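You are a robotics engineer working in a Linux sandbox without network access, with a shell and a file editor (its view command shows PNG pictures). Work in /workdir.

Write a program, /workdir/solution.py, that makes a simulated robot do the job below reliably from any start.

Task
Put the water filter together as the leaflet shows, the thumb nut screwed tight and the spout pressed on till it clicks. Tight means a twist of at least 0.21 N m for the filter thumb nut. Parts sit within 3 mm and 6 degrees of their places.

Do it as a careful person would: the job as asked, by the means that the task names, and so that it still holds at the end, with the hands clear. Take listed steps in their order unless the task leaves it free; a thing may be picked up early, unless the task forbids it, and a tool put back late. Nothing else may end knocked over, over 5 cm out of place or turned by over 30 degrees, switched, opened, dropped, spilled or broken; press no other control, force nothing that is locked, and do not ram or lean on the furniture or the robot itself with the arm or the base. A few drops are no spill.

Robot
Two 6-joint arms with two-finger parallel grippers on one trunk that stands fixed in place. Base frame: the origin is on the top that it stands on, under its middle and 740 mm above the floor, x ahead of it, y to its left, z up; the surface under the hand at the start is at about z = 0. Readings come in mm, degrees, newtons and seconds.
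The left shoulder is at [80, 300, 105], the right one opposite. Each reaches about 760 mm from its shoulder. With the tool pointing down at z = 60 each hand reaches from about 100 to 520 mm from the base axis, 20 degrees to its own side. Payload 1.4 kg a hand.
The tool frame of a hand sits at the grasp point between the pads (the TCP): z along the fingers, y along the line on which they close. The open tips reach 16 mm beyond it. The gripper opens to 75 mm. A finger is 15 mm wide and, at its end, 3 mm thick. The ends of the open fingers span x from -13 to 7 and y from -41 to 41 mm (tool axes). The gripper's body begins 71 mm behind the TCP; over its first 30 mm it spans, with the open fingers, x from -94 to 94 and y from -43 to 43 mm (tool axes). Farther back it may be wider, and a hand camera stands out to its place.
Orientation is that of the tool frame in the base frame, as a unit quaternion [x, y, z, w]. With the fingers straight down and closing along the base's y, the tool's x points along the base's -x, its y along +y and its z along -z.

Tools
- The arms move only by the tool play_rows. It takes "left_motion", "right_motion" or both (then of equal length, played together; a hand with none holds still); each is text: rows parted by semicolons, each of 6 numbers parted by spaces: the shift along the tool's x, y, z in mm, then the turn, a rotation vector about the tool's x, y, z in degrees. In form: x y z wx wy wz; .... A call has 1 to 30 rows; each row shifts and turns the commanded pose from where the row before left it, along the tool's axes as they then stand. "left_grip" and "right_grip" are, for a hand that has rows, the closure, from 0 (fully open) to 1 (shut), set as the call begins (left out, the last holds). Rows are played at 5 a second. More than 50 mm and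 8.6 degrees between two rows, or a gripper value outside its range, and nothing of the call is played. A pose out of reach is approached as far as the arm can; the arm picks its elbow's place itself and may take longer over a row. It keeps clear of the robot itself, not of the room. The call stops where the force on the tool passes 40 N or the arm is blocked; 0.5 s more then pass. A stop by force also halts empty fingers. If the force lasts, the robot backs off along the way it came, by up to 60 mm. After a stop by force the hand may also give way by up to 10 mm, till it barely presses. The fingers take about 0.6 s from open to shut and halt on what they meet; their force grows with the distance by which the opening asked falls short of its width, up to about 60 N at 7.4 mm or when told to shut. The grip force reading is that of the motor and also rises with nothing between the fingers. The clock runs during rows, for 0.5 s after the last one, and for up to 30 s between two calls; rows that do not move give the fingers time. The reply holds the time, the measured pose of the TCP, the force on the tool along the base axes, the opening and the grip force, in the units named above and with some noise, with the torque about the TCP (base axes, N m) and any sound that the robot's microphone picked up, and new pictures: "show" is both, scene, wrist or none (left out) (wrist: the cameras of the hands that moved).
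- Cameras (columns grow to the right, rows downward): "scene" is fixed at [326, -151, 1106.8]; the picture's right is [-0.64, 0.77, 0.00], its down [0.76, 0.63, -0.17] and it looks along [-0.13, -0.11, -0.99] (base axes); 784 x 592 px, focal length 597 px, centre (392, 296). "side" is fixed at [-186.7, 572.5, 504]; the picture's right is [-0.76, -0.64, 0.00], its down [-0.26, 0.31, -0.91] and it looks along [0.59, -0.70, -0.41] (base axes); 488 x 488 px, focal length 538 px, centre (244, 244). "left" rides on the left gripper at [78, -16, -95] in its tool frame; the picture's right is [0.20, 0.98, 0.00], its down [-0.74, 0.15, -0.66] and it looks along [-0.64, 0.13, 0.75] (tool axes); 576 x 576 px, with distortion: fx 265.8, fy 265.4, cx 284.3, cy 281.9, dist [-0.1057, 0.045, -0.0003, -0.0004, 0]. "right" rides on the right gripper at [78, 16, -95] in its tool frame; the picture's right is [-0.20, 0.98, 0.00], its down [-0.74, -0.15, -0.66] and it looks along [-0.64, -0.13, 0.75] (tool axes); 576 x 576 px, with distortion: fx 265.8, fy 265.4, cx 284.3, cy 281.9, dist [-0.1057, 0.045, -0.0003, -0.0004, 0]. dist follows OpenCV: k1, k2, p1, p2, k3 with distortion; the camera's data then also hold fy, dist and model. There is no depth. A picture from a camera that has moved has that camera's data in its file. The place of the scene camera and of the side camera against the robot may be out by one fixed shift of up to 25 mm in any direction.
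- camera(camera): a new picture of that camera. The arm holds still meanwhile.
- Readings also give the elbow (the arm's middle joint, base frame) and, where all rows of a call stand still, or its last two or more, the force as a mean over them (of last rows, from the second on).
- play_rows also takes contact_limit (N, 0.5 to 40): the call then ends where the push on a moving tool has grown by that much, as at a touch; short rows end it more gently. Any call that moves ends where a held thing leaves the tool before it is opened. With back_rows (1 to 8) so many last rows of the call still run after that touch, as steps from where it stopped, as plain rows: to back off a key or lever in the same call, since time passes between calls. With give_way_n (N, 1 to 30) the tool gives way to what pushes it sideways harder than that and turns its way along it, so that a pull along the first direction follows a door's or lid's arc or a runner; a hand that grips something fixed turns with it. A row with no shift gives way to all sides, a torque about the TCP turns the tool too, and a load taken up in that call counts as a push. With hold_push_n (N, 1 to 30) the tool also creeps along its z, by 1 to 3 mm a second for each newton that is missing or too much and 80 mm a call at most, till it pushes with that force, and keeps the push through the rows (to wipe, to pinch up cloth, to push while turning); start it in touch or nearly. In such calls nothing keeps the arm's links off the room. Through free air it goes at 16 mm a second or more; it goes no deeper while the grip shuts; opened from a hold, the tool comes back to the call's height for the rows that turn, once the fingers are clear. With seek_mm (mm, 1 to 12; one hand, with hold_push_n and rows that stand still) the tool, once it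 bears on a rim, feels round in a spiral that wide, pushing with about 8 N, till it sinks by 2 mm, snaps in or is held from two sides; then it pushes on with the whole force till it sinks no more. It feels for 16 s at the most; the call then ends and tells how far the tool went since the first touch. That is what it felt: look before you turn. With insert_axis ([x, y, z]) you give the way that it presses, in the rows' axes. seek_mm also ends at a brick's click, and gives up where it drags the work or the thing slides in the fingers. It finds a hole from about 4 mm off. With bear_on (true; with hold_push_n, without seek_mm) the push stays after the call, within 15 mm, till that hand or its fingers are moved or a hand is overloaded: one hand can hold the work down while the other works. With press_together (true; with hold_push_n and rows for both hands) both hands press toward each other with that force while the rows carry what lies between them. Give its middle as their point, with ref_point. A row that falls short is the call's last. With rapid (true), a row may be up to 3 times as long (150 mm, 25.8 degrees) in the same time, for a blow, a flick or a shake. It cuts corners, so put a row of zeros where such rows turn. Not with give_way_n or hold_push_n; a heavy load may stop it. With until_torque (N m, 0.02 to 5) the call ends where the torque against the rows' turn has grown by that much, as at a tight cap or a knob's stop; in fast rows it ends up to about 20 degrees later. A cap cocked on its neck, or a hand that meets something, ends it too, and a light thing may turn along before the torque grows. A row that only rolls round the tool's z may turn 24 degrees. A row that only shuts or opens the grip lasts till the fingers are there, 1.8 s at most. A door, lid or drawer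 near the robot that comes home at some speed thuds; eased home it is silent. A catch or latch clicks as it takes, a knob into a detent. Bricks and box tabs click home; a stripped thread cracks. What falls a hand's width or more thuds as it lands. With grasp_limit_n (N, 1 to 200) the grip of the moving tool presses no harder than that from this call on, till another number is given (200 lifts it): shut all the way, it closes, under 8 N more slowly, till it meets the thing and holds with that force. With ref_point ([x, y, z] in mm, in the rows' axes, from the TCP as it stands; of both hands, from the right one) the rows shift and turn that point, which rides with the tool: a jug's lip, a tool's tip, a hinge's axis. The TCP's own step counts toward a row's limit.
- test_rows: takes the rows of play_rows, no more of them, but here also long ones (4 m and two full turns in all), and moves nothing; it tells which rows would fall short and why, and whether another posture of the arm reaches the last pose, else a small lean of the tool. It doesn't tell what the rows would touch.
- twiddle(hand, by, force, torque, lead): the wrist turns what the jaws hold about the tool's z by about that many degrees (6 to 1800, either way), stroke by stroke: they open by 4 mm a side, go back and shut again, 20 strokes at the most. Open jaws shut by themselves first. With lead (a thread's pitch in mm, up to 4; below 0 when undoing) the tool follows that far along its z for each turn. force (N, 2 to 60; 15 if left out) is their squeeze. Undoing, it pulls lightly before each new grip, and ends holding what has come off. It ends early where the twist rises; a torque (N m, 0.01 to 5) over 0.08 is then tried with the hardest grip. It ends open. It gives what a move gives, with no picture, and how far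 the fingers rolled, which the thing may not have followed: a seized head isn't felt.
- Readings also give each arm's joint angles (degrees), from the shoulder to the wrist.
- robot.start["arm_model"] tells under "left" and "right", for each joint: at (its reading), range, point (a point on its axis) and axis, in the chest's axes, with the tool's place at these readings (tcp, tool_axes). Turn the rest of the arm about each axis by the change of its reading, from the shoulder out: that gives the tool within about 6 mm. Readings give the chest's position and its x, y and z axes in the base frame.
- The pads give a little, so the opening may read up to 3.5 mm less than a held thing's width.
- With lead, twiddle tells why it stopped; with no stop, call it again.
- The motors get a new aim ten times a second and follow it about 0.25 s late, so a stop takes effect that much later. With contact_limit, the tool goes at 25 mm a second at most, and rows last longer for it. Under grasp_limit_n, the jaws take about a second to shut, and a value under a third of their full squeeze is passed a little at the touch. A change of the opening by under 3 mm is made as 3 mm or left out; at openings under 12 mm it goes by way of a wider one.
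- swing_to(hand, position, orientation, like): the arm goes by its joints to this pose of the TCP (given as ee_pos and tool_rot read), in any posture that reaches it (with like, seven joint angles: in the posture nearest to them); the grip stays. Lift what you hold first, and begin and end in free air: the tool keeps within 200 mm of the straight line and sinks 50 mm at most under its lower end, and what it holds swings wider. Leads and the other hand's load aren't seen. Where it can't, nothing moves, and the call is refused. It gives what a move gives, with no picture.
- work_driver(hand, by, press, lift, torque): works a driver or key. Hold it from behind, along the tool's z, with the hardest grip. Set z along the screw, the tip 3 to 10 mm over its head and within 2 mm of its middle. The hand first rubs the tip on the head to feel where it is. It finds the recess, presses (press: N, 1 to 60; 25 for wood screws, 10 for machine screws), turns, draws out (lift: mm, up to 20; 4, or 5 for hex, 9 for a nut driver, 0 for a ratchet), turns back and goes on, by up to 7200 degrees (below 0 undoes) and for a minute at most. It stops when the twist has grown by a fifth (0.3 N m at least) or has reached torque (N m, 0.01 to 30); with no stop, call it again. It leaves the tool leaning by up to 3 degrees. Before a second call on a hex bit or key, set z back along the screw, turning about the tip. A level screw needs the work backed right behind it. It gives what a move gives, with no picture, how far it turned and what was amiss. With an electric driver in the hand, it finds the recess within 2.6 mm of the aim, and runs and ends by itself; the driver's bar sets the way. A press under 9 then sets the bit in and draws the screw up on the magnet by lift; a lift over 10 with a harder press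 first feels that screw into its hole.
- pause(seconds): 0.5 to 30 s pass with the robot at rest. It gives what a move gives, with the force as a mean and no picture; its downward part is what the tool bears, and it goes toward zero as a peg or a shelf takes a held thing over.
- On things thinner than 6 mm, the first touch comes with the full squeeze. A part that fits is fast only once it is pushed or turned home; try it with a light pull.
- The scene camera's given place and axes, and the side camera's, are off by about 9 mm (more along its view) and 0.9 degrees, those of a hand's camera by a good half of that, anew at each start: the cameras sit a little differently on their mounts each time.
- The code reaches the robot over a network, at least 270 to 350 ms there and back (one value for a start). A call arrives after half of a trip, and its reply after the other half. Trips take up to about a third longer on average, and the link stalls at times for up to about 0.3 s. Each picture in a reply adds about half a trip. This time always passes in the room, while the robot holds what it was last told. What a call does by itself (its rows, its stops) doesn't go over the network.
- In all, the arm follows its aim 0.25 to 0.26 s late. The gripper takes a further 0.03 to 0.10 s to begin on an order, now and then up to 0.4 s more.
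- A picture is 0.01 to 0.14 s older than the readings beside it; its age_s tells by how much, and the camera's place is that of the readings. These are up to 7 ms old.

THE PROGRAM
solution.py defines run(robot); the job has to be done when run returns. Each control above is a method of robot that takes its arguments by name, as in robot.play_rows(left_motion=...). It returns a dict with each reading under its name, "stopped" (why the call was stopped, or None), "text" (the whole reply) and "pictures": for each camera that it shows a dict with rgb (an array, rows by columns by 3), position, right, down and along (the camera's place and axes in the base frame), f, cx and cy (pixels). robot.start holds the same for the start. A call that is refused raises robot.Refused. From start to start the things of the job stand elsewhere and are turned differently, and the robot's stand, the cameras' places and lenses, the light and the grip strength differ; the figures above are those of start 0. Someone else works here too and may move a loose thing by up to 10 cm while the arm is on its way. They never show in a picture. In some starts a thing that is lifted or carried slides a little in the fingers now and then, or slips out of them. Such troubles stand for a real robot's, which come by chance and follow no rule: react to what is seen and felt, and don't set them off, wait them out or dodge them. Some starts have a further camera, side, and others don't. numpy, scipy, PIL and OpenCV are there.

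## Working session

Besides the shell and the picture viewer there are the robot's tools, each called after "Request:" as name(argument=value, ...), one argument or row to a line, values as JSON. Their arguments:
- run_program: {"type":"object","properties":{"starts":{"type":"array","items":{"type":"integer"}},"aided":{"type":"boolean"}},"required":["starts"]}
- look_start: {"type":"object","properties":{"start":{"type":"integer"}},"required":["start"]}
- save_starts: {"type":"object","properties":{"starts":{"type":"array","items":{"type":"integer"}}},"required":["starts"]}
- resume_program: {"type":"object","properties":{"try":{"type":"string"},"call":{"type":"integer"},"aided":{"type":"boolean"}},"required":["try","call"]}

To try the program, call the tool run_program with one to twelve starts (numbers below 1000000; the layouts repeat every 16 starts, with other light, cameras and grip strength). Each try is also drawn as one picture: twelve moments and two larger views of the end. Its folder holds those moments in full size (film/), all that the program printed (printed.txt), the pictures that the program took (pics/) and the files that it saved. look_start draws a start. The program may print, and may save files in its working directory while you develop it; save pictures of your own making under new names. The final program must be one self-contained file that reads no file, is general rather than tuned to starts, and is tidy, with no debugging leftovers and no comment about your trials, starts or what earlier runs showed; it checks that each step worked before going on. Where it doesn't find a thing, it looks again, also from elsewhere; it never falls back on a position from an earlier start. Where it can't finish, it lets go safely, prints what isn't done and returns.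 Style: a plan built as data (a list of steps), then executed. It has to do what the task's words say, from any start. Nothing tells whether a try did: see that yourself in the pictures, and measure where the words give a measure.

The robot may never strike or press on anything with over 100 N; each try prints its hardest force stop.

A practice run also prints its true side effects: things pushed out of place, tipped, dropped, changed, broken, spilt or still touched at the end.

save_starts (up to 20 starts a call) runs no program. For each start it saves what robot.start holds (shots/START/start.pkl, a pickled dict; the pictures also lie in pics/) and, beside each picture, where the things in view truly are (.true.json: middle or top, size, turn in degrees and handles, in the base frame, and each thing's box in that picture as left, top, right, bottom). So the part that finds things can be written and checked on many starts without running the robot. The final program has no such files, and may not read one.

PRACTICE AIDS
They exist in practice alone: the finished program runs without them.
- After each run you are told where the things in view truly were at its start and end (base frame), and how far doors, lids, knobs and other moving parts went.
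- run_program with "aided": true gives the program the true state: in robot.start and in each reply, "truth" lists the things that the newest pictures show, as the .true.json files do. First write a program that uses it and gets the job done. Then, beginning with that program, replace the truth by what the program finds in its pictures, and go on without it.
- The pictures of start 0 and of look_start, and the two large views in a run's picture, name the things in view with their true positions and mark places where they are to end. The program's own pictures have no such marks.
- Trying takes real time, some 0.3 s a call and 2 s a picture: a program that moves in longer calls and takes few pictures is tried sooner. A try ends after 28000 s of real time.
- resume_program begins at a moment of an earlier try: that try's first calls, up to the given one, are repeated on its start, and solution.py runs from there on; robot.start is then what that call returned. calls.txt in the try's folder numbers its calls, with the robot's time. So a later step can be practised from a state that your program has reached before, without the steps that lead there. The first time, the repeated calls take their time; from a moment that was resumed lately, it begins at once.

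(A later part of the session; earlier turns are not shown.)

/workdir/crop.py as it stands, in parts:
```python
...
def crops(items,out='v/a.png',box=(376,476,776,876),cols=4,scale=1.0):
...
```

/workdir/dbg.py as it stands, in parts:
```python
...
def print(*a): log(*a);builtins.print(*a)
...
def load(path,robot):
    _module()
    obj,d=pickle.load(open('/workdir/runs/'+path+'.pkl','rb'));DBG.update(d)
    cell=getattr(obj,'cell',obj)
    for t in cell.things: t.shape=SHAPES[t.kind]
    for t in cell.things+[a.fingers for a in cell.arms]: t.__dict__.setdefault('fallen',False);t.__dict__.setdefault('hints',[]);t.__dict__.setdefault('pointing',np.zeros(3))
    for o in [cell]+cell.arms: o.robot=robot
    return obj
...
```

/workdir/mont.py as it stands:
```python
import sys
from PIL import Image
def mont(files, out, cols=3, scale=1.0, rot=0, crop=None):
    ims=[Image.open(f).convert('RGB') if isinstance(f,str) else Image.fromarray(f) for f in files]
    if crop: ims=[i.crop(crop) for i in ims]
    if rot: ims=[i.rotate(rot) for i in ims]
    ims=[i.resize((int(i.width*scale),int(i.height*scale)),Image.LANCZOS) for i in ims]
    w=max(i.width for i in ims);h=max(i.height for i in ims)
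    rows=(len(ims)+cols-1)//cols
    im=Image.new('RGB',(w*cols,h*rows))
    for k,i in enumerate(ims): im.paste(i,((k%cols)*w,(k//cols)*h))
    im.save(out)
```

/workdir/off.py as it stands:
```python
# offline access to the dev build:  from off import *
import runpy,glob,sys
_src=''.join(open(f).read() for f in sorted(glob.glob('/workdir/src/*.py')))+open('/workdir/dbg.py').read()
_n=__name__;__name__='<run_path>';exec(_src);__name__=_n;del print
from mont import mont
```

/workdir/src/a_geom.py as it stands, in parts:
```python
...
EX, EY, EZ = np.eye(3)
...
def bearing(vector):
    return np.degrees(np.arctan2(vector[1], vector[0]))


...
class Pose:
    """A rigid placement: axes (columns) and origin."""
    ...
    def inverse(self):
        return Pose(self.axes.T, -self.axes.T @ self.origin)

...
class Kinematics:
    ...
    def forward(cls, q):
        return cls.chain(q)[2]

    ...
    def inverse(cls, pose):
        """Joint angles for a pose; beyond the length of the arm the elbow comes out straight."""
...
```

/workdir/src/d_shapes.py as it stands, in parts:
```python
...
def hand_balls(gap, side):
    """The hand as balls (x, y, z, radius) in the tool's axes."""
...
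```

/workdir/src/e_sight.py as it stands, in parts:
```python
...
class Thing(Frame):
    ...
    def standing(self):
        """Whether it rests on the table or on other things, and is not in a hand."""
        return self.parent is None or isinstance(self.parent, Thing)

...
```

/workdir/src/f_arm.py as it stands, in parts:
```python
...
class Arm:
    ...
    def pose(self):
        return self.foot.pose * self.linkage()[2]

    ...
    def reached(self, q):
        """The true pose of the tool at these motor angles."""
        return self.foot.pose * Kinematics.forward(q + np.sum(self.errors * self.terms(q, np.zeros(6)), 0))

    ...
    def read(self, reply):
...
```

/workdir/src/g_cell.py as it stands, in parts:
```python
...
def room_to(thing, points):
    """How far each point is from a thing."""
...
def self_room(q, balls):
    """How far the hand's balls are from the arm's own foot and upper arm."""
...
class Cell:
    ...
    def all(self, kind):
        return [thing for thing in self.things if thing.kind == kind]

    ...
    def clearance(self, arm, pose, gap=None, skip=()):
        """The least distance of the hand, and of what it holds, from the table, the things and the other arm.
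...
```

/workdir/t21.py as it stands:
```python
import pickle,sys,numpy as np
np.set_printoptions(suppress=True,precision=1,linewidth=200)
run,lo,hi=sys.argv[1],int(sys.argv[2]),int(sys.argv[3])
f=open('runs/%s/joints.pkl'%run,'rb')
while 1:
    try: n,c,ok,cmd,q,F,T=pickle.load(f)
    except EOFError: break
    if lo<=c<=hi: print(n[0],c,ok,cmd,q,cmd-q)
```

```bash
cd /workdir && grep -n -B3 -A3 "can't take that pose" runs/029_start14/log.txt runs/029_start15/log.txt | cut -c1-230
```

```text
runs/029_start14/log.txt-286-   wind -44 T 0.36 F [-2.6 -1.   7.6] gap 30.0 off [ -0.9   0.7 162.7]
runs/029_start14/log.txt-287-   wind -56 T 0.41 F [-3.1 -2.4  6.9] gap 30.0 off [ -0.8   0.8 162.5]
runs/029_start14/log.txt-288-   wind -55 T 0.19 F [3.5 3.  4.2] gap 30.0 off [ -0.7   0.7 162.8]
runs/029_start14/log.txt:289:  ! 324 play_rows ["row 1 (row 1: the arm can't take that pose from this posture; short by 0.0 mm and 3.0 degrees)"]
runs/029_start14/log.txt:290:screw the thumb nut tight: the right arm was stopped (row 1 (row 1: the arm can't take that pose from this posture; short by 0.0 mm and 3.0 degrees))
runs/029_start14/log.txt-291-   look 98 c329 r jump [-0.2  0.3  0.2  0.1 -0.   0.2] ba8 li8 re7 di8 di6 ri6 DI4 nu7 CA5 sl8 sp9
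runs/029_start14/log.txt-292-   look 99 c331 r jump [ 0.1 -0.2 -0.  -0.  -0.  -0.1] ba8 li8 re7 di9 di6 mi8 ri6 DI3 nu8 CA5 sl8 sp8
runs/029_start14/log.txt-293-   at [ 0.9  0.5 -0.7 -0.3  0.8 -4.6]
--
runs/029_start15/log.txt-291-   wind -44 T 0.15 F [-4.5  2.9  9.9] gap 29.6 off [ -0.9  -0.8 163.3]
runs/029_start15/log.txt-292-   wind -64 T 0.16 F [-5.1  2.9  8.1] gap 29.6 off [ -1.2  -1.  163.3]
runs/029_start15/log.txt-293-   wind -63 T 0.00 F [ 4.4 -1.6  2.7] gap 29.6 off [ -1.4  -1.2 164.3]
runs/029_start15/log.txt:294:  ! 360 play_rows ["row 1 (row 1: the arm can't take that pose from this posture; short by 0.0 mm and 3.0 degrees)"]
runs/029_start15/log.txt:295:screw the thumb nut tight: the left arm was stopped (row 1 (row 1: the arm can't take that pose from this posture; short by 0.0 mm and 3.0 degrees))
runs/029_start15/log.txt-296-   look 104 c365 l jump [-0.1 -0.2 -0.1  0.   0.  -0.1] tr7 ba8 re9 mi8 di9 di6 DI4 ca6 nu8 ri6 li9 SL5 sp8
runs/029_start15/log.txt-297-   look 105 c367 l jump [-0.7 -0.9 -0.3 -0.   0.1 -0.3] tr9 ba7 re9 mi9 di9 di9 di6 CA5 nu7 RI5 li6 SL3 sp8
runs/029_start15/log.txt-298-   at [-0.4 -0.   0.3  1.5  0.3 -4.3]
--
runs/029_start15/log.txt-304-   wind 4 T 0.31 F [ 0.  -3.6 12. ] gap 30.0 off [ -1.8  -1.  162.2]
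runs/029_start15/log.txt-305-   wind -8 T 0.37 F [-5.3  0.9  9.3] gap 30.0 off [ -1.9  -1.3 162.2]
runs/029_start15/log.txt-306-   wind -7 T 0.17 F [ 1.5 -5.5  1.1] gap 29.8 off [ -0.6  -0.4 163.1]
runs/029_start15/log.txt:307:  ! 377 play_rows ["row 1 (row 1: the arm can't take that pose from this posture; short by 0.0 mm and 3.0 degrees)"]
runs/029_start15/log.txt:308:screw the thumb nut tight: the left arm was stopped (row 1 (row 1: the arm can't take that pose from this posture; short by 0.0 mm and 3.0 degrees))
runs/029_start15/log.txt-309-   look 107 c381 l jump [ 0.5  0.  -0.2  0.  -0.   0.1] tr7 ba7 re7 mi8 di9 di8 DI4 CA5 nu8 RI5 li6 SL4 sp7
runs/029_start15/log.txt-310-   look 108 c383 l jump [ 0.3  0.5  0.3  0.1 -0.1  0. ] tr9 ba7 re9 mi9 di9 di7 DI4 CA5 nu8 RI5 li8 SL4 sp8
runs/029_start15/log.txt-311-   at [-0.1  0.7  1.   0.5  0.8 -5.5]
```

```bash
cd /workdir && python3 t21.py 029_start14 322 327; python3 t21.py 029_start15 358 363; python3 t21.py 029_start15 375 380
```

```text
r 322 True [ 25.7  -4.6  99.6  84.2 -11.7 -52.8] [ 26.5  -6.5  98.7  83.2 -10.4 -49.9] [-0.8  1.9  0.9  1.  -1.3 -2.9]
r 323 True [ 25.7  -8.4  99.8  82.  -11.6 -51.8] [ 26.5  -6.9  99.   83.  -10.5 -50.4] [-0.8 -1.5  0.8 -1.  -1.1 -1.3]
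r 325 True [ 26.6  -6.8  98.9  83.1 -10.4 -50.3] [ 26.6  -6.8  98.9  83.1 -10.4 -50.3] [ 0.1 -0.   0.   0.  -0.  -0.1]
r 326 True [ 25.5 -15.3  92.5  82.6  -8.5 -49.1] [ 24.4 -14.2  93.1  83.2  -9.2 -48.6] [ 1.  -1.  -0.6 -0.6  0.7 -0.6]
r 327 True [ 28.9 -16.7  94.8  85.5  10.5  63.8] [ 28.5 -15.7  94.3  84.3   9.2  62.1] [ 0.4 -1.   0.5  1.1  1.3  1.7]
l 358 True [-32.5  22.6  72.   85.8 -24.4 -68.3] [-33.3  18.7  71.2  84.7 -24.5 -65.9] [ 0.8  3.9  0.8  1.1  0.  -2.4]
l 359 True [-33.1  16.7  72.7  82.9 -22.9 -67.2] [-33.4  18.2  71.5  84.4 -24.5 -66. ] [ 0.3 -1.6  1.2 -1.5  1.6 -1.2]
l 361 True [-33.4  18.4  71.3  84.6 -24.7 -66. ] [-33.3  18.4  71.3  84.6 -24.7 -66.1] [-0. -0.  0. -0.  0.  0.]
l 362 True [-32.1  10.7  67.5  84.5 -26.7 -67.4] [-32.   13.   66.3  84.8 -25.9 -67.1] [-0.1 -2.3  1.1 -0.3 -0.8 -0.3]
l 363 True [-42.6  10.   69.4  82.1  19.3  65.3] [-42.1  10.6  69.1  82.2  18.4  63.1] [-0.5 -0.6  0.4 -0.   0.9  2.2]
l 375 True [-36.   13.6  84.9  68.8  -7.1  -9.3] [-36.7  10.   83.3  67.1  -6.5  -6.1] [ 0.8  3.6  1.6  1.7 -0.6 -3.2]
l 376 True [-36.1   8.1  84.7  65.4  -5.3  -8.2] [-36.5   9.7  83.5  66.8  -6.7  -6.8] [ 0.4 -1.6  1.1 -1.4  1.4 -1.4]
l 378 True [-36.5   9.6  83.5  66.8  -6.8  -7. ] [-36.5   9.6  83.5  66.8  -6.8  -7. ] [0. 0. 0. 0. 0. 0.]
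l 379 True [-35.9  14.6  65.2  81.1  -6.8  -8.1] [-34.7  14.3  63.8  82.3  -6.7  -8.5] [-1.1  0.3  1.4 -1.2 -0.1  0.5]
l 380 True [-42.6   9.9  69.8  83.9  19.8  67. ] [-40.7  11.1  68.7  82.7  18.5  64.8] [-1.9 -1.1  1.2  1.2  1.3  2.2]
```

```bash
cd /workdir && cat > t37.py <<'EOF'
import pickle,sys,numpy as np
exec(open('src/a_geom.py').read())
np.set_printoptions(suppress=True,precision=1,linewidth=200)
def rec(run):
    f=open('runs/%s/joints.pkl'%run,'rb');R={}
    while 1:
        try: n,c,ok,cmd,q,F,T=pickle.load(f)
        except EOFError: return R
        R[c]=(cmd,q)
K=Kinematics
for run,a,b,cs in (('033_start111',341,342,(343,)),('029_start14',323,325,(326,)),('029_start15',359,361,(362,)),('029_start15',376,378,(379,))):
    R=rec(run)
    bel=K.forward(R[b][1]); true=Pose(bel.axes,K.forward(R[a][0]).origin)
    for c in cs:
        t=K.inverse(true*bel.inverse()*K.forward(R[c][0]))
        print(run,c,'moved',R[c][1]-R[b][1],'reset',R[c][0]-R[c][1],'kept',t-R[c][1])
EOF
python3 t37.py
```

```text
033_start111 343 moved [ -8.    1.3  -5.8   2.6  43.3 131.3] reset [-1.3 -0.6  4.3 -2.7  0.9  1.5] kept [-0.1  1.8 -1.8  0.7  0.8  0.3]
029_start14 326 moved [-2.1 -7.4 -5.9  0.1  1.2  1.7] reset [ 1.  -1.  -0.6 -0.6  0.7 -0.6] kept [-0.7 -0.7 -1.3 -0.5  1.3  1.1]
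029_start15 362 moved [ 1.3 -5.4 -5.   0.2 -1.2 -1. ] reset [-0.1 -2.3  1.1 -0.3 -0.8 -0.3] kept [ 1.1 -1.2 -1.   1.4 -1.2 -1.6]
029_start15 379 moved [  1.8   4.6 -19.8  15.5   0.1  -1.6] reset [-1.1  0.3  1.4 -1.2 -0.1  0.5] kept [ 0.3  1.  -0.5  0.2 -0.5 -0.9]
```

```bash
cd /workdir && grep -B7 -A10 "did not get" runs/033_start47/log.txt runs/033_start46/log.txt -h | cut -c1-200
```

```text
saved p8 at call 206
== step 9 fit the lid call 206 t 554 cpu 49
   choose lid [  0.6   6.6   6.1   5.4 -16.9 -16.9 -16.9 -16.9]
   look 65 c208 l jump [ 0.1  0.2  0.1  0.1 -0.1  0. ] ba7 tr8 li10 nu8 sp6
   look 66 c210 l jump [-0.2  0.3 -0.2  0.   0.   0.1] ba7 tr8 li10 nu7 sp6
   at [ 8.9 -6.1  9.8 -2.  -2.2 -3.2]
   gap 0.0
fit the lid: the fingers did not get the lid
   spotted lid 0.97 [241.9 328.6   6. ] -0
   look 67 c219 l jump [ 0.3 -0.2 -0.1 -0.  -0.  -0.1] ba7 tr9 sp7
   choose lid [  0.6   6.2   5.8   4.1 -16.9 -16.8 -16.8 -16.9]
   look 68 c221 l jump [-0.3 -0.1 -0.2 -0.   0.1 -0. ] ba6 tr7 li10 ca6 nu6 sp6
   look 69 c223 l jump [-0.1  0.1 -0.1  0.1  0.  -0. ] ba7 tr8 li10 nu7 SL5 sp6
   at [ 0.  -0.   0.5  0.2 -0.9  0.6]
   gap 57.1
   look 70 c227 l jump [ 0.2  0.2 -0.  -0.  -0.   0.1] ba7 tr8 li7 re10 di9 CA4 nu8 sl5 sp6
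   in hand [-1.9 -0.  -1.2  0.6 -0.3  0.4] [-0.6  0.4]
   look 71 c229 l jump [-0.4 -0.   0.  -0.   0.1 -0. ] ba7 li7 re7 RI4 di8 DI6 CA4 sl6 DI4 mi9
--
saved p0 at call 24
== step 1 fit the seal ring call 24 t 97 cpu 12
   choose ring [ 6.4  4.7  0.9  3.8 -2.3  3.   8.   7.5  6.4  6.5  5.   5.5]
   look 7 c26 r jump [ 0.9 -0.4  1.4  0.2 -0.  -0.1] tr9 li7 ri7 nu9
   look 8 c28 r jump [ 0.3 -0.3  1.2  0.2  0.  -0. ] tr9 li8 ri8 nu9
   at [ 0.7  0.7  1.3 -0.7  0.3 -0. ]
   gap 0.0
fit the seal ring: the fingers did not get the ring
   spotted ring 0.96 [158.2 163.6  11.6] 0
   look 9 c35 r jump [-0.2 -0.6 -0.8 -0.3  0.   0. ] tr10 li9 nu7 sl8 sp7
   look 10 c37 r jump [ 0.2  0.  -0.   0.  -0.   0. ] tr9 li9 ri10 nu9
   look 11 c40 r jump [-0.2 -0.2 -0.2 -0.1 -0.   0. ] tr10 li9 ri10 nu9 sl10 sp9
   choose ring [  4.7   4.7   1.8   3.8  -5.5  -5.6 -17.6 -17.5   8.    7.5   7.    6.5   5.8   5.2  -2.   -2.1]
   look 12 c43 r jump [ 0.3  0.2  1.   0.1 -0.  -0.1] tr8 li9 ri9 nu9
   look 13 c45 r jump [0.1 0.2 0.4 0.1 0.  0. ] tr9 li9 ri8 nu9
   at [ 0.5 -0.6  0.9 -1.   1.1 -2.3]
   gap 4.6
   look 14 c49 r jump [-1.1  0.1  0.1  0.   0.1  0. ] tr9 li9 ri9 nu9
```

```bash
cd /workdir && grep -B3 -A5 "not where it was" runs/033_start46/log.txt runs/033_start119/log.txt runs/033_start45/log.txt -h | cut -c1-170
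```

```text
   spotted mineral cartridge 0.90 [ 294.9 -488.3    6. ] -0
   look 54 c165 r jump [ 0.4  0.7 -0.2  0.1  0.1  0.1] tr10 MI9
   look 55 c166 r jump [ 0.   0.   0.1 -0.  -0.  -0. ] tr10 mi9
fit the mineral cartridge: the mineral cartridge is not where it was
   choose mineral cartridge [-17.3 -17.3 -17.3 -17.3   4.9   7.5   7.    6.5]
   look 56 c171 r jump [ 0.1 -0.1  0.1 -0.  -0.   0. ] tr9 mi9
   look 57 c173 r jump [-0.1  0.1 -0.1  0.   0.  -0. ] tr9 mi8
   at [ 0.1  0.   0.1 -0.2  0.1  0.2]
   gap 42.9
--
   look 14 c51 r jump [ 1.   1.1  2.3 -0.1 -0.  -0. ] TR9 mi10 re10 ca9 di10 DI5 di9
   spotted disc 0.76 [ 268.8 -175.1    6. ] 0
   look 15 c52 r jump [-0.   0.1  0.2 -0.   0.1  0. ] tr9 mi10 re10 ca9 di10 DI5 di10
fit the first strainer disc: the disc is not where it was
   choose disc [ 8.   7.5  6.8  4.5 -5.2  7.5  6.8  4. ]
   spotted disc 0.78 [ 261.6 -178.4    6. ] -0
   look 16 c59 l jump [ 2.   0.6  0.1 -0.1 -0.1  0. ] tr9 mi9 re10 ca8 di10 DI5
   look 17 c60 l jump [-0.  0.  0. -0.  0. -0.] tr9 mi9 re10 ca9 di10 di5
   look 18 c62 l jump [ 0.4  0.2  0.4  0.  -0.1  0.1] tr8 mi9 re10 di10 di7
--
   look 38 c128 r jump [ 0.3 -0.4  0.4 -0.1 -0.1 -0.1] tr10 mi8 RE5
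   spotted resin cartridge 0.37 [ 401.1 -237.9   26. ] 123
   look 39 c129 r jump [-0.1 -0.1  0.1 -0.  -0.  -0. ] tr10 mi8 RE5
fit the resin cartridge: the resin cartridge is not where it was
   spotted resin cartridge 0.95 [ 392.6 -242.6    6. ] 0
   look 40 c135 r jump [ 0.1 -0.2 -0.1 -0.  -0.  -0. ] tr10 mi9 RE10 di10
   look 41 c138 r jump [ 0.1  0.1  0.1  0.1 -0.  -0. ] tr10 mi10 re10 di10
   choose resin cartridge [-16.8 -16.8 -16.8   1.6 -16.6   7.5   7.    6.5]
   look 42 c140 r jump [ 0.2 -0.5  0.2 -0.1 -0.1 -0. ] tr10 mi9 re9
--
   choose sleeve [-16.9 -16.9 -16.9 -16.9 -16.9   7.5   7.    6.5]
   look 57 c171 r jump [ 0.2 -0.  -0.3 -0.   0.  -0. ] sl8
   look 58 c173 r jump [ 0.2 -0.1  0.1  0.   0.  -0. ] tr9 SL5
fit the sleeve: the sleeve is not where it was
   look 59 c180 l jump [-0.4 -0.2 -0.2 -0.   0.1  0.1] tr10 li9 sl9 sp7
   choose sleeve [-16.9 -16.9 -16.9 -16.9 -16.9   7.5   7.    6.5]
   look 60 c184 r jump [ 0.1 -0.  -0.1 -0.  -0.  -0. ] sl7
   look 61 c186 r jump [-0.1 -0.  -0.2 -0.   0.1 -0. ] tr9 SL4
fit the sleeve: the sleeve is not where it was
   look 62 c193 l jump [ 0.4  0.3 -0.3  0.1  0.  -0. ] tr10 li9 sl9 sp7
   choose sleeve [-16.8 -16.8 -16.8 -16.8 -16.9   7.5   7.    6.5]
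   look 63 c197 r jump [ 0.1 -0.  -0.  -0.  -0.  -0. ] sl8
   look 64 c199 r jump [ 0.1 -0.2 -0.  -0.   0.  -0. ] tr9 sl7
   at [-0.6 -1.5 -0.6  1.9 -0.2 -1.5]
```

```bash
cd /workdir && cat t35.py; python3 t21.py 033_start47 207 226; cat crop.py
```

```text
exec(open('off.py').read());os.chdir('/tmp')
job=load('031_start35/p8',None);c=job.cell;arm=c.arms[0];sp=c.all('spout')[0];lid=c.all('lid')[0]
print(sp.pose.origin,bearing(sp.pose.axes[:,0]),np.degrees(sp.pose.axes[:2,2]),lid.pose.origin)
s2=load('031_start35/p9',None).cell.all('spout')[0];print(s2.pose.origin,bearing(s2.pose.axes[:,0]),np.degrees(s2.pose.axes[:2,2]))
f=open('/workdir/runs/031_start35/joints.pkl','rb')
arch=np.array([[20.2-20.2*np.cos(a),0,96+20.2*np.sin(a)] for a in np.linspace(0,np.pi,5)])
while 1:
    try: n,k,ok,cmd,q,F,T=pickle.load(f)
    except EOFError: break
    if k in(210,211,212,213,214,215,224):
        P=arm.reached(q);print(k,'F',F,'T',np.round(T*10,1),'clear',round(c.clearance(arm,P,75,[lid]),1),'lid',P.inverse()(lid.pose(16*EZ)),'arch',*P.inverse()(sp.pose(arch))[1:])
l 207 True [ 19.1 -19.4 131.8  51.4 -13.3 -30.3] [ 19.1 -19.9 130.9  52.4 -12.7 -29.8] [ 0.   0.4  1.  -1.  -0.7 -0.5]
l 208 True [ 19.1 -19.4 131.8  51.4 -13.3 -30.3] [ 19.1 -19.9 130.9  52.4 -12.7 -29.8] [ 0.   0.5  1.  -1.  -0.7 -0.5]
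l 209 True [ 18.8 -17.4 139.2  42.4 -13.6 -29.6] [ 18.9 -18.2 138.2  43.6 -12.6 -29.7] [-0.1  0.8  1.  -1.2 -1.   0.1]
l 210 True [ 18.8 -17.4 139.2  42.4 -13.6 -29.6] [ 18.9 -18.2 138.2  43.6 -12.6 -29.7] [-0.1  0.8  1.  -1.2 -1.   0.1]
l 211 True [ 18.6 -18.3 143.9  36.2 -12.6 -26.7] [ 18.9 -19.  141.5  37.6 -15.2 -27.9] [-0.4  0.6  2.4 -1.4  2.6  1.2]
l 212 True [ 18.6 -15.9 141.3  40.1 -12.2 -30.3] [ 19.1 -18.  140.6  39.3 -16.  -29.9] [-0.4  2.   0.8  0.9  3.8 -0.4]
l 213 True [ 18.8 -14.9 140.4  41.3 -12.8 -33.1] [ 19.  -16.8 139.6  40.3 -16.6 -32.2] [-0.2  1.9  0.8  1.   3.8 -0.9]
l 214 True [ 18.8 -14.9 140.4  41.3 -12.8 -33.1] [ 18.9 -16.7 139.   41.8 -18.2 -33.6] [-0.1  1.8  1.4 -0.5  5.4  0.5]
l 215 True [ 18.8 -14.9 140.4  41.3 -12.8 -33.1] [ 18.9 -16.9 139.1  41.6 -17.3 -33.8] [-0.1  2.   1.3 -0.3  4.5  0.6]
l 216 True [ 17.3 -14.1  92.9  85.4 -16.4 -32. ] [ 17.8 -14.4  93.5  84.7 -16.9 -32.8] [-0.5  0.3 -0.6  0.6  0.5  0.8]
l 217 True [ 17.3 -14.1  92.9  85.4 -16.4 -32. ] [ 17.8 -14.2  93.4  85.  -16.9 -32.8] [-0.5  0.1 -0.5  0.4  0.5  0.8]
l 218 True [ 12.3 -16.6 104.4  79.5  -0.1  -5.1] [ 13.3 -15.7 103.1  80.7  -1.2  -6.1] [-1.  -0.9  1.3 -1.2  1.1  1. ]
l 219 True [ 12.3 -16.6 104.4  79.5  -0.1  -5.1] [ 13.3 -15.7 103.1  80.7  -1.2  -6.1] [-1.  -0.9  1.3 -1.2  1.1  1. ]
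l 220 True [ 14.8 -26.6 135.3  57.5 -17.6 -42.4] [ 14.4 -25.5 133.7  58.8 -16.6 -41.8] [ 0.4 -1.2  1.6 -1.4 -0.9 -0.6]
l 221 True [ 14.8 -26.6 135.3  57.5 -17.6 -42.4] [ 14.4 -25.5 133.7  58.8 -16.6 -41.8] [ 0.4 -1.2  1.6 -1.4 -1.  -0.6]
l 222 True [ 14.9 -23.9 143.1  48.1 -17.7 -41.6] [ 14.6 -24.2 141.7  49.5 -16.8 -41.9] [ 0.2  0.3  1.4 -1.4 -0.9  0.3]
l 223 True [ 14.9 -23.9 143.1  48.1 -17.7 -41.6] [ 14.6 -24.2 141.7  49.5 -16.8 -41.9] [ 0.2  0.3  1.4 -1.4 -0.9  0.3]
l 224 True [ 14.4 -24.5 147.4  42.6 -16.7 -40.2] [ 14.6 -24.  145.8  44.1 -16.7 -41. ] [-0.2 -0.5  1.7 -1.5  0.   0.8]
l 225 True [ 14.4 -24.5 147.4  42.6 -16.7 -40.2] [ 14.7 -23.9 146.2  43.8 -16.8 -41.1] [-0.3 -0.6  1.2 -1.2  0.1  0.9]
l 226 True [ 13.5 -27.7 136.4  56.4 -16.7 -40.1] [ 13.9 -27.  137.5  55.6 -16.7 -40.8] [-0.4 -0.7 -1.2  0.8 -0.   0.7]
import sys,glob,cv2,numpy as np
def crops(items,out='v/a.png',box=(376,476,776,876),cols=4,scale=1.0):
    ims=[]
    for run,n in items:
        p=glob.glob('/workdir/runs/%s/o%03d_*.jpg'%(run,n))[0]
        im=cv2.imread(p)[box[1]:box[3],box[0]:box[2]]
        im=cv2.resize(im,None,fx=scale,fy=scale,interpolation=cv2.INTER_CUBIC if scale>1 else cv2.INTER_AREA)
        cv2.putText(im,'%s %d'%(run,n),(4,16),0,.5,(0,0,255),1);ims.append(im)
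    while len(ims)%cols: ims.append(ims[0]*0)
    cv2.imwrite(out,np.vstack([np.hstack(ims[i:i+cols]) for i in range(0,len(ims),cols)]))
```

```bash
cd /workdir && cat src/d_shapes.py
```

```text
# ---------------------------------------------------------------- shapes

class Shape:
    """Edges of a thing as short pieces, and the upright tubes that it fills.

    A piece with a radius is the outline of a round bar. An edge shows where one of its two
    faces is turned to the camera; a soft edge only where the other one is turned away.
    `gains` weigh the steps in brightness, red to green and yellow to blue at its edges,
    `fuzz` is the error of their place in pixels, and `least` the share of them that has to match.
    """

    def __init__(self, height, radius, turns=None, gains=(1.0, 1.0, 1.0), fuzz=0.5, least=0.55):
        self.height, self.radius, self.gains, self.fuzz, self.least = height, radius, gains, fuzz, least
        self.turns, self.turned = turns, turns is not None
        self.pieces = np.zeros((0, 14))
        self.tubes = []
        self.hull = []
        self.coats = []
        self.postures = []

    def curve(self, points, radius=0.0, faces=None):
        points = np.asarray(points, float)
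        half = np.diff(points, axis=0) / 2.0
        outward = np.cross(half, EZ) / np.linalg.norm(half, axis=1, keepdims=True)
        normals = {"up": EZ + 0 * half, "down": -EZ + 0 * half, "out": outward, "in": -outward, "any": 0 * half}
        first, second, *soft = (faces or "any any").split()
        for signed in (radius, -radius) if radius else (0.0,):
            rows = np.c_[points[:-1] + half, half, np.full(len(half), signed), normals[first], normals[second], np.full(len(half), len(soft))]
            self.pieces = np.vstack([self.pieces, rows])
        return self

    def circle(self, radius, z, faces=None, x=0.0, bar=0.0, density=1.3):
        count = int(np.clip(radius * density, 10, 40))
        return self.curve([heading(a) * radius / np.cos(np.pi / count) + [x, 0.0, z]
                           for a in np.linspace(0.0, 360.0, count + 1)], bar, faces)

    def bar(self, radius, low, high, x=0.0, step=6.0):
        count = max(int((high - low) / step + 0.5), 1)
        return self.curve([[x, 0.0, z] for z in np.linspace(low, high, count + 1)], radius)

    def solid(self, radius, low, high, x=0.0, bore=0.0):
        self.tubes.append((x, bore, radius, low, high))
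        return self

    def post(self, radius, low, high, x=0.0, bore=0.0, foot="out down", chamfer=0.0):
        self.bar(radius, low, high, x).circle(radius - chamfer, high, "up out", x)
        if foot:
            self.circle(radius - chamfer, low, foot, x)
        if bore:
            self.circle(bore, high, "up up", x)
        return self.solid(radius, low, high, x, bore)

    def oblong(self, length, width, corner, z, faces, x=0.0, step=8.0):
        """A rectangle with round corners."""
        points = []
        for k, (sx, sy) in enumerate([(1, 1), (-1, 1), (-1, -1), (1, -1)]):
            centre = np.array([x + sx * (length / 2 - corner), sy * (width / 2 - corner), z])
            points += [centre + corner * heading(90 * k + a) for a in np.linspace(0, 90, 6)]
            side = (width if k % 2 else length) - 2 * corner
            shares = np.linspace(0, side, int(side / step) + 1)[1:-1]
            points += list(points[-1] + np.outer(shares, heading(90 * k + 180)))
        return self.curve(points + points[:1], 0.0, faces)

    def paint(self, colour, radii, z, x=0.0, count=8):
        """Points on circles at which the thing has this colour."""
        self.coats.append((colour, np.array([heading(a + 20.0 * r) * r + [x, 0.0, z] for r in radii
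                                             for a in np.arange(count) * 360.0 / count])))
        return self

    def bulk(self, radius, low, high, x=0.0):
        """Room that the hand has to keep out of, though it hides nothing."""
        self.hull.append((x, 0.0, radius, low, high))
        return self

    def topples(self, height, tilt=90.0, spins=(0.0,)):
        """It may also lie on its side, with the middle of its axis at this height."""
        self.postures = [Pose(turn(EY, tilt) @ turn(EZ, spin), height * EZ) * Pose(None, -self.height / 2.0 * EZ) for spin in spins]
        return self

    def facing(self, eye):
        """Edge points and whether they show, for an eye given in the shape's own axes."""
        middle, half, radius = self.pieces[:, :3], self.pieces[:, 3:6], self.pieces[:, 6:7]
        sight = eye - middle
        sight = sight / np.linalg.norm(sight, axis=-1, keepdims=True)
        across = np.cross(half, sight)
        breadth = np.linalg.norm(across, axis=-1, keepdims=True)
        away, toward = np.sort([np.sum(sight * self.pieces[:, k:k + 3], -1) for k in (7, 10)], axis=0)
        turned = (toward > 0.08) & ((away < 0.05) | (self.pieces[:, 13] == 0.0))
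        plain = ~self.pieces[:, 7:].any(1)
        slanted = breadth[..., 0] > 0.25 * np.linalg.norm(half, axis=1)
        return middle + radius * across / (breadth + 1e-9), (plain | turned) & slanted

    def hides(self, eye, points, slack):
        """Which of the points, given in the shape's own axes, lie behind its tubes."""
        hidden = np.zeros(len(points), bool)
        ray = eye - points
        ray[:, 2] += 1e-9
        for x, inner, outer, low, high in self.tubes:
            ends = np.sort((np.array([[low - slack], [high + slack]]) - points[:, 2]) / ray[:, 2], axis=0)
            ends = np.clip(ends, 0.0, 1.0)
            flat = points[:, :2] - [x, 0.0]
            nearest = np.clip(-np.sum(flat * ray[:, :2], 1) / np.sum(ray[:, :2] ** 2, 1), *ends)
            reach = [np.linalg.norm(flat + t[:, None] * ray[:, :2], axis=1) for t in (*ends, nearest)]
            hidden |= (ends[1] > ends[0]) & (reach[2] < outer + slack) & (np.maximum(*reach[:2]) > inner - slack)
        return hidden


def cartridge(colour, radius, bore):
    return Shape(30.0, 22.0).post(radius, 0.2, 29.8, bore=bore).paint(colour, (11, 17), 30.0).topples(radius)


def disc_shape():
    shape = Shape(7.0, 22.0, gains=(0.3, 1.0, 2.0)).bar(22.1, 1.0, 6.0).solid(22.0, 0.6, 6.85, bore=6.5)
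    return shape.circle(22.0, 6.85, "up out soft", density=2.0).circle(21.85, 0.6, "out down", density=2.0).paint("blue", (8, 20), 7.0)


def sleeve_shape():
    shape = Shape(116.0, 28.0, gains=(2.5, 2.5, 2.5), fuzz=1.3, least=0.46).bar(28.0, 0.0, 115.0)
    return shape.circle(27.8, 115.3).circle(27.9, 0.0, "out out").bulk(28.0, 0.0, 116.0).topples(28.0)


def plate_shape():
    """The base without its rod."""
    shape = Shape(164.0, 70.0, (360.0, 15.0)).oblong(149.2, 99.4, 26.0, 20.1, "up out", 19.5).oblong(148.0, 98.8, 26.0, 0.2, "out out", 19.5)
    shape.post(35.0, 22.0, 31.9, bore=30.4, foot="out out").post(3.1, 27.0, 38.7, NIPPLE, foot=None).circle(9.9, 25.5, "up up", NIPPLE)
    return shape.paint("white", (41,), 22.0).paint("white", (17,), 22.0, NIPPLE).bulk(55.0, 0.0, 22.0).bulk(55.0, 0.0, 22.0, 42.0)


def base_shape():
    shape = plate_shape().bar(5.9, 28.0, 131.0).circle(5.8, 131.0, "up out soft").solid(5.9, 28.0, 131.0)
    return shape.bar(3.9, 137.0, 162.0).circle(3.9, 134.6, "out out").circle(3.0, 164.0, "up out").solid(3.9, 131.0, 163.5)


def spout_shape():
    shape = Shape(120.0, 14.0, (360.0, 30.0)).bar(8.8, 0.0, 24.0).solid(8.8, 0.0, 24.0)
    shape.circle(8.7, 0.2, "out down", density=3.2).circle(8.8, 24.2, "up out", density=2.3)
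    shape.bar(3.7, 30.0, 96.0, step=11.0).solid(3.7, 24.0, 102.0)
    shape.bar(3.7, 88.0, 96.0, 40.4).circle(3.7, 87.5, "out down", 40.4).solid(3.7, 87.5, 102.0, 40.4)
    arch = np.array([[20.2 - 20.2 * np.cos(a), 0.0, 96.0 + 20.2 * np.sin(a)] for a in np.linspace(0, np.pi, 11)])
    for x, _, z in arch[2:-2]:
        shape.solid(3.2, z - 2.5, z + 2.5, x)
    return shape.curve(arch, 3.7).bulk(4.0, 108.0, 119.0, 11.0).bulk(4.0, 108.0, 119.0, 29.0).topples(6.9, 93.0, (90.0, -90.0))


def finger_shape(gap, side):
    """The outlines of both fingers as the hand's own camera sees them."""
    lines = [(-1, (-4.3, 0.4, 17.9), (-55.6, -2.6, -39.0), 20), (-1, (4.9, -7.3, -9.3), (4.8, -3.1, 13.9), 6),
             (-1, (5.1, -25.1, -53.2), (5.2, -8.7, -14.4), 16), (-1, (4.8, -25.4, -60.4), (4.9, -25.3, -54.4), 4),
             (1, (-49.7, 2.1, -33.4), (-7.6, -0.5, 13.1), 18), (1, (-4.5, 0.0, 15.5), (3.4, 0.1, 15.8), 3),
             (1, (5.2, 2.9, 13.5), (5.3, 6.9, -9.8), 8), (1, (5.6, 8.3, -14.7), (5.6, 22.1, -47.4), 14),
             (1, (4.6, 23.6, -50.1), (4.3, 23.9, -62.7), 6)]
    shape = Shape(0.0, 0.0)
    for finger, start, end, count in lines:
        shape.curve((np.linspace(start, end, count + 1) + [0.0, finger * gap / 2, 0.0]) * [1, side, 1])
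    return shape


def hand_blocks(gap):
    """The hand as a few convex blocks, in the tool's axes."""
    tip = np.array([[-5, 0, 17], [5, 0, 17], [5, 3.5, 17], [-5, 3.5, 17], [6, 9, -12], [-60, 0, -42], [6, 0, -72]])
    root = np.array([[6, 9, -12], [6, 26, -53], [6, 27, -72], [-60, 0, -42], [-60, 25, -72], [-75, 0, -72], [6, 0, -72]])
    body = np.array([[x, y, z] for x in (-94, 0) for y in (-60, -30, 0, 30, 60) for z in (-62, -110)], float)
    return [(block + [0, gap / 2, 0]) * [1, finger, 1] for block in (tip, root) for finger in (-1, 1)] + [body]


def hand_balls(gap, side):
    """The hand as balls (x, y, z, radius) in the tool's axes."""
    finger = np.array([[2, 1.5, 14, 2], [-3, 1.5, 14, 2], [2, 2.5, 5, 3], [-10, 2.5, 6, 3], [1, 3.5, -8, 4], [-21, 3.5, -8, 4],
                       [-1, 7, -24, 7], [-18, 7, -24, 7], [-33, 7, -24, 7], [-4, 11, -42, 10], [-26, 11, -42, 10],
                       [-48, 11, -42, 10], [-6, 14, -58, 12], [-34, 14, -58, 12], [-62, 14, -58, 12]], float)
    body = [[x, y, -75.0, 13.0] for x in np.linspace(-82, -6, 6) for y in np.linspace(-33, 33, 5)]
    rest = [[-44, 0, -125, 45], [-44, 0, -170, 45], [25, 5 * -side, -125, 14], [55, 10 * -side, -115, 14], [84, 16 * -side, -103, 19]]
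    return np.vstack([(finger + [0, gap / 2, 0, 0]) * [1, f, 1, 1] for f in (-1, 1)] + [body, rest])


OPEN = 75.0
TIPS = np.array([-2.0, 0.0, 11.0])
NIPPLE = 72.0
FAINT = ("sleeve", "spout")
TRAY_FLOOR, RIBS = 6.0, 13.0
SHAPES = {
    "tray": Shape(18.0, 110.0, (180.0, 7.5), (0.5, 0.5, 0.5)).oblong(225.4, 265.9, 13.0, 17.6, "in in", step=14.0)
    .oblong(223.2, 265.5, 13.0, 0.7, "out out", step=14.0).paint("slate", (35, 70, 100), TRAY_FLOOR, count=12),
    "ribs": Shape(RIBS, 0.0).curve([[9.0, -28.0, RIBS], [9.0, 28.0, RIBS]]).curve([[-9.0, -28.0, RIBS], [-9.0, 28.0, RIBS]]),
    "base": base_shape(),
    "plate": plate_shape(),
    "ring": Shape(4.0, 28.0).circle(25.7, 2.2, bar=2.3).paint("red", (26,), 3.0, count=16).bulk(28.0, 0.0, 4.0),
    "disc": disc_shape(),
    "carbon cartridge": cartridge("black", 22.1, 7.1),
    "resin cartridge": cartridge("orange", 22.2, 7.0),
    "mineral cartridge": cartridge("white", 22.3, 6.4),
    "sleeve": sleeve_shape(),
    "lid": Shape(16.0, 29.5).post(29.7, 6.4, 15.1, bore=4.35, chamfer=0.3).paint("white", (12, 25), 16.0),
    "nut": Shape(20.0, 16.0, least=0.48).post(15.85, 3.65, 17.9, chamfer=0.5).paint("black", (7, 12), 18.0).topples(15.85),
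    "spout": spout_shape(),
}
```

```bash
cd /workdir && cat > t38.py <<'EOF'
exec(open('off.py').read());os.chdir('/tmp')
job=load('033_start47/p8',None);c=job.cell;arm=c.arms[0];sp=c.all('spout')[0];lid=c.all('lid')[0]
print(sp.pose.origin,bearing(sp.pose.axes[:,0]),np.degrees(sp.pose.axes[:2,2]),lid.pose.origin,c.all('nut')[0].pose.origin)
s2=load('033_start47/p9',None).cell.all('spout')[0];print(s2.pose.origin,bearing(s2.pose.axes[:,0]),np.degrees(s2.pose.axes[:2,2]))
f=open('/workdir/runs/033_start47/joints.pkl','rb')
arch=np.array([[20.2-20.2*np.cos(a),0,96+20.2*np.sin(a)] for a in np.linspace(0,np.pi,5)])
B=hand_balls(75,1)
while 1:
    try: n,k,ok,cmd,q,F,T=pickle.load(f)
    except EOFError: break
    if k in(210,211,212,213,214,224):
        P=arm.reached(q);print(k,'F',F,'T',np.round(T*10,1),'clear',round(c.clearance(arm,P,75,[lid]),1),'self %.1f'%self_room(q,B),'lid',P.inverse()(lid.pose(16*EZ)),'arch',*P.inverse()(sp.pose(arch))[1:])
        print('    ',[(t.kind,round(float(np.min(room_to(t,P(B[:,:3]))-B[:,3])),1)) for t in c.things if t.standing() and np.min(room_to(t,P(B[:,:3]))-B[:,3])<25])
EOF
python3 t38.py; python3 -c "
from crop import *
crops([('033_start47',66),('033_start47',69)],box=(0,0,1152,1152),cols=2,scale=.6)"
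```

```text
[347.  298.    5.6] 179.89410961387415 [-0.9  0.4] [267.  357.8   6.1] [192.5 302.    6.1]
[347.5 297.7   6.2] 176.30307632873635 [-2.9  1.1]
210 F [-0.3  0.3  2.2] T [0.3 0.9 0. ] clear 3.5 self 24.7 lid [ 3.8 -1.1 22.7] arch [-110.   -39.6  -32.4] [-99.2 -43.  -43. ] [-84.2 -46.6 -42.5] [-73.7 -48.2 -31.3]
     [('tray', 21.8), ('lid', 10.6), ('spout', 10.4)]
211 F [-1.1  1.1  8.9] T [-3.7 -5.3 -2.2] clear 0.3 self 25.2 lid [11.   3.  10.6] arch [-105.7  -38.5  -35.7] [-95.6 -41.8 -47. ] [-80.5 -45.  -47.6] [-69.2 -46.3 -37.1]
     [('tray', 14.6), ('lid', 5.7), ('spout', 3.9)]
212 F [-5.2 -0.7  7.8] T [-4.8 -7.3 -1.7] clear 0.4 self 27.0 lid [ 9.6  4.2 11.2] arch [-107.3  -35.3  -36.2] [-97.2 -39.1 -47.3] [-82.1 -42.8 -47.5] [-71.  -44.1 -36.8]
     [('tray', 14.0), ('lid', 4.0), ('spout', 5.6)]
213 F [-5.  -1.5  7.9] T [-5.7 -7.2 -0.7] clear 0.5 self 31.5 lid [10.3  4.3 10.7] arch [-107.4  -32.   -37.3] [-97.3 -36.4 -48.1] [-82.4 -40.6 -48.1] [-71.5 -42.1 -37.3]
     [('tray', 13.6), ('lid', 4.2), ('spout', 6.2)]
214 F [-7.3 -0.7 10.9] T [ -5.2 -11.5  -1.9] clear 2.8 self 31.3 lid [11.7  9.4 12.1] arch [-106.8  -25.9  -34.6] [-96.8 -30.9 -45.2] [-82.  -35.4 -45.1] [-71.1 -36.7 -34.3]
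     [('tray', 14.9), ('lid', 0.4), ('spout', 9.8)]
224 F [ 0.5 -0.1  1.3] T [ 0.2  0.4 -0.3] clear 4.2 self 15.6 lid [-9.4 38.   9.7] arch [-130.6   24.3  -41.1] [-121.4   17.2  -51.2] [-107.7   10.   -50.4] [-97.7   6.9 -39. ]
     [('tray', 4.2), ('lid', -5.2), ('nut', 6.3), ('spout', 18.8)]
```

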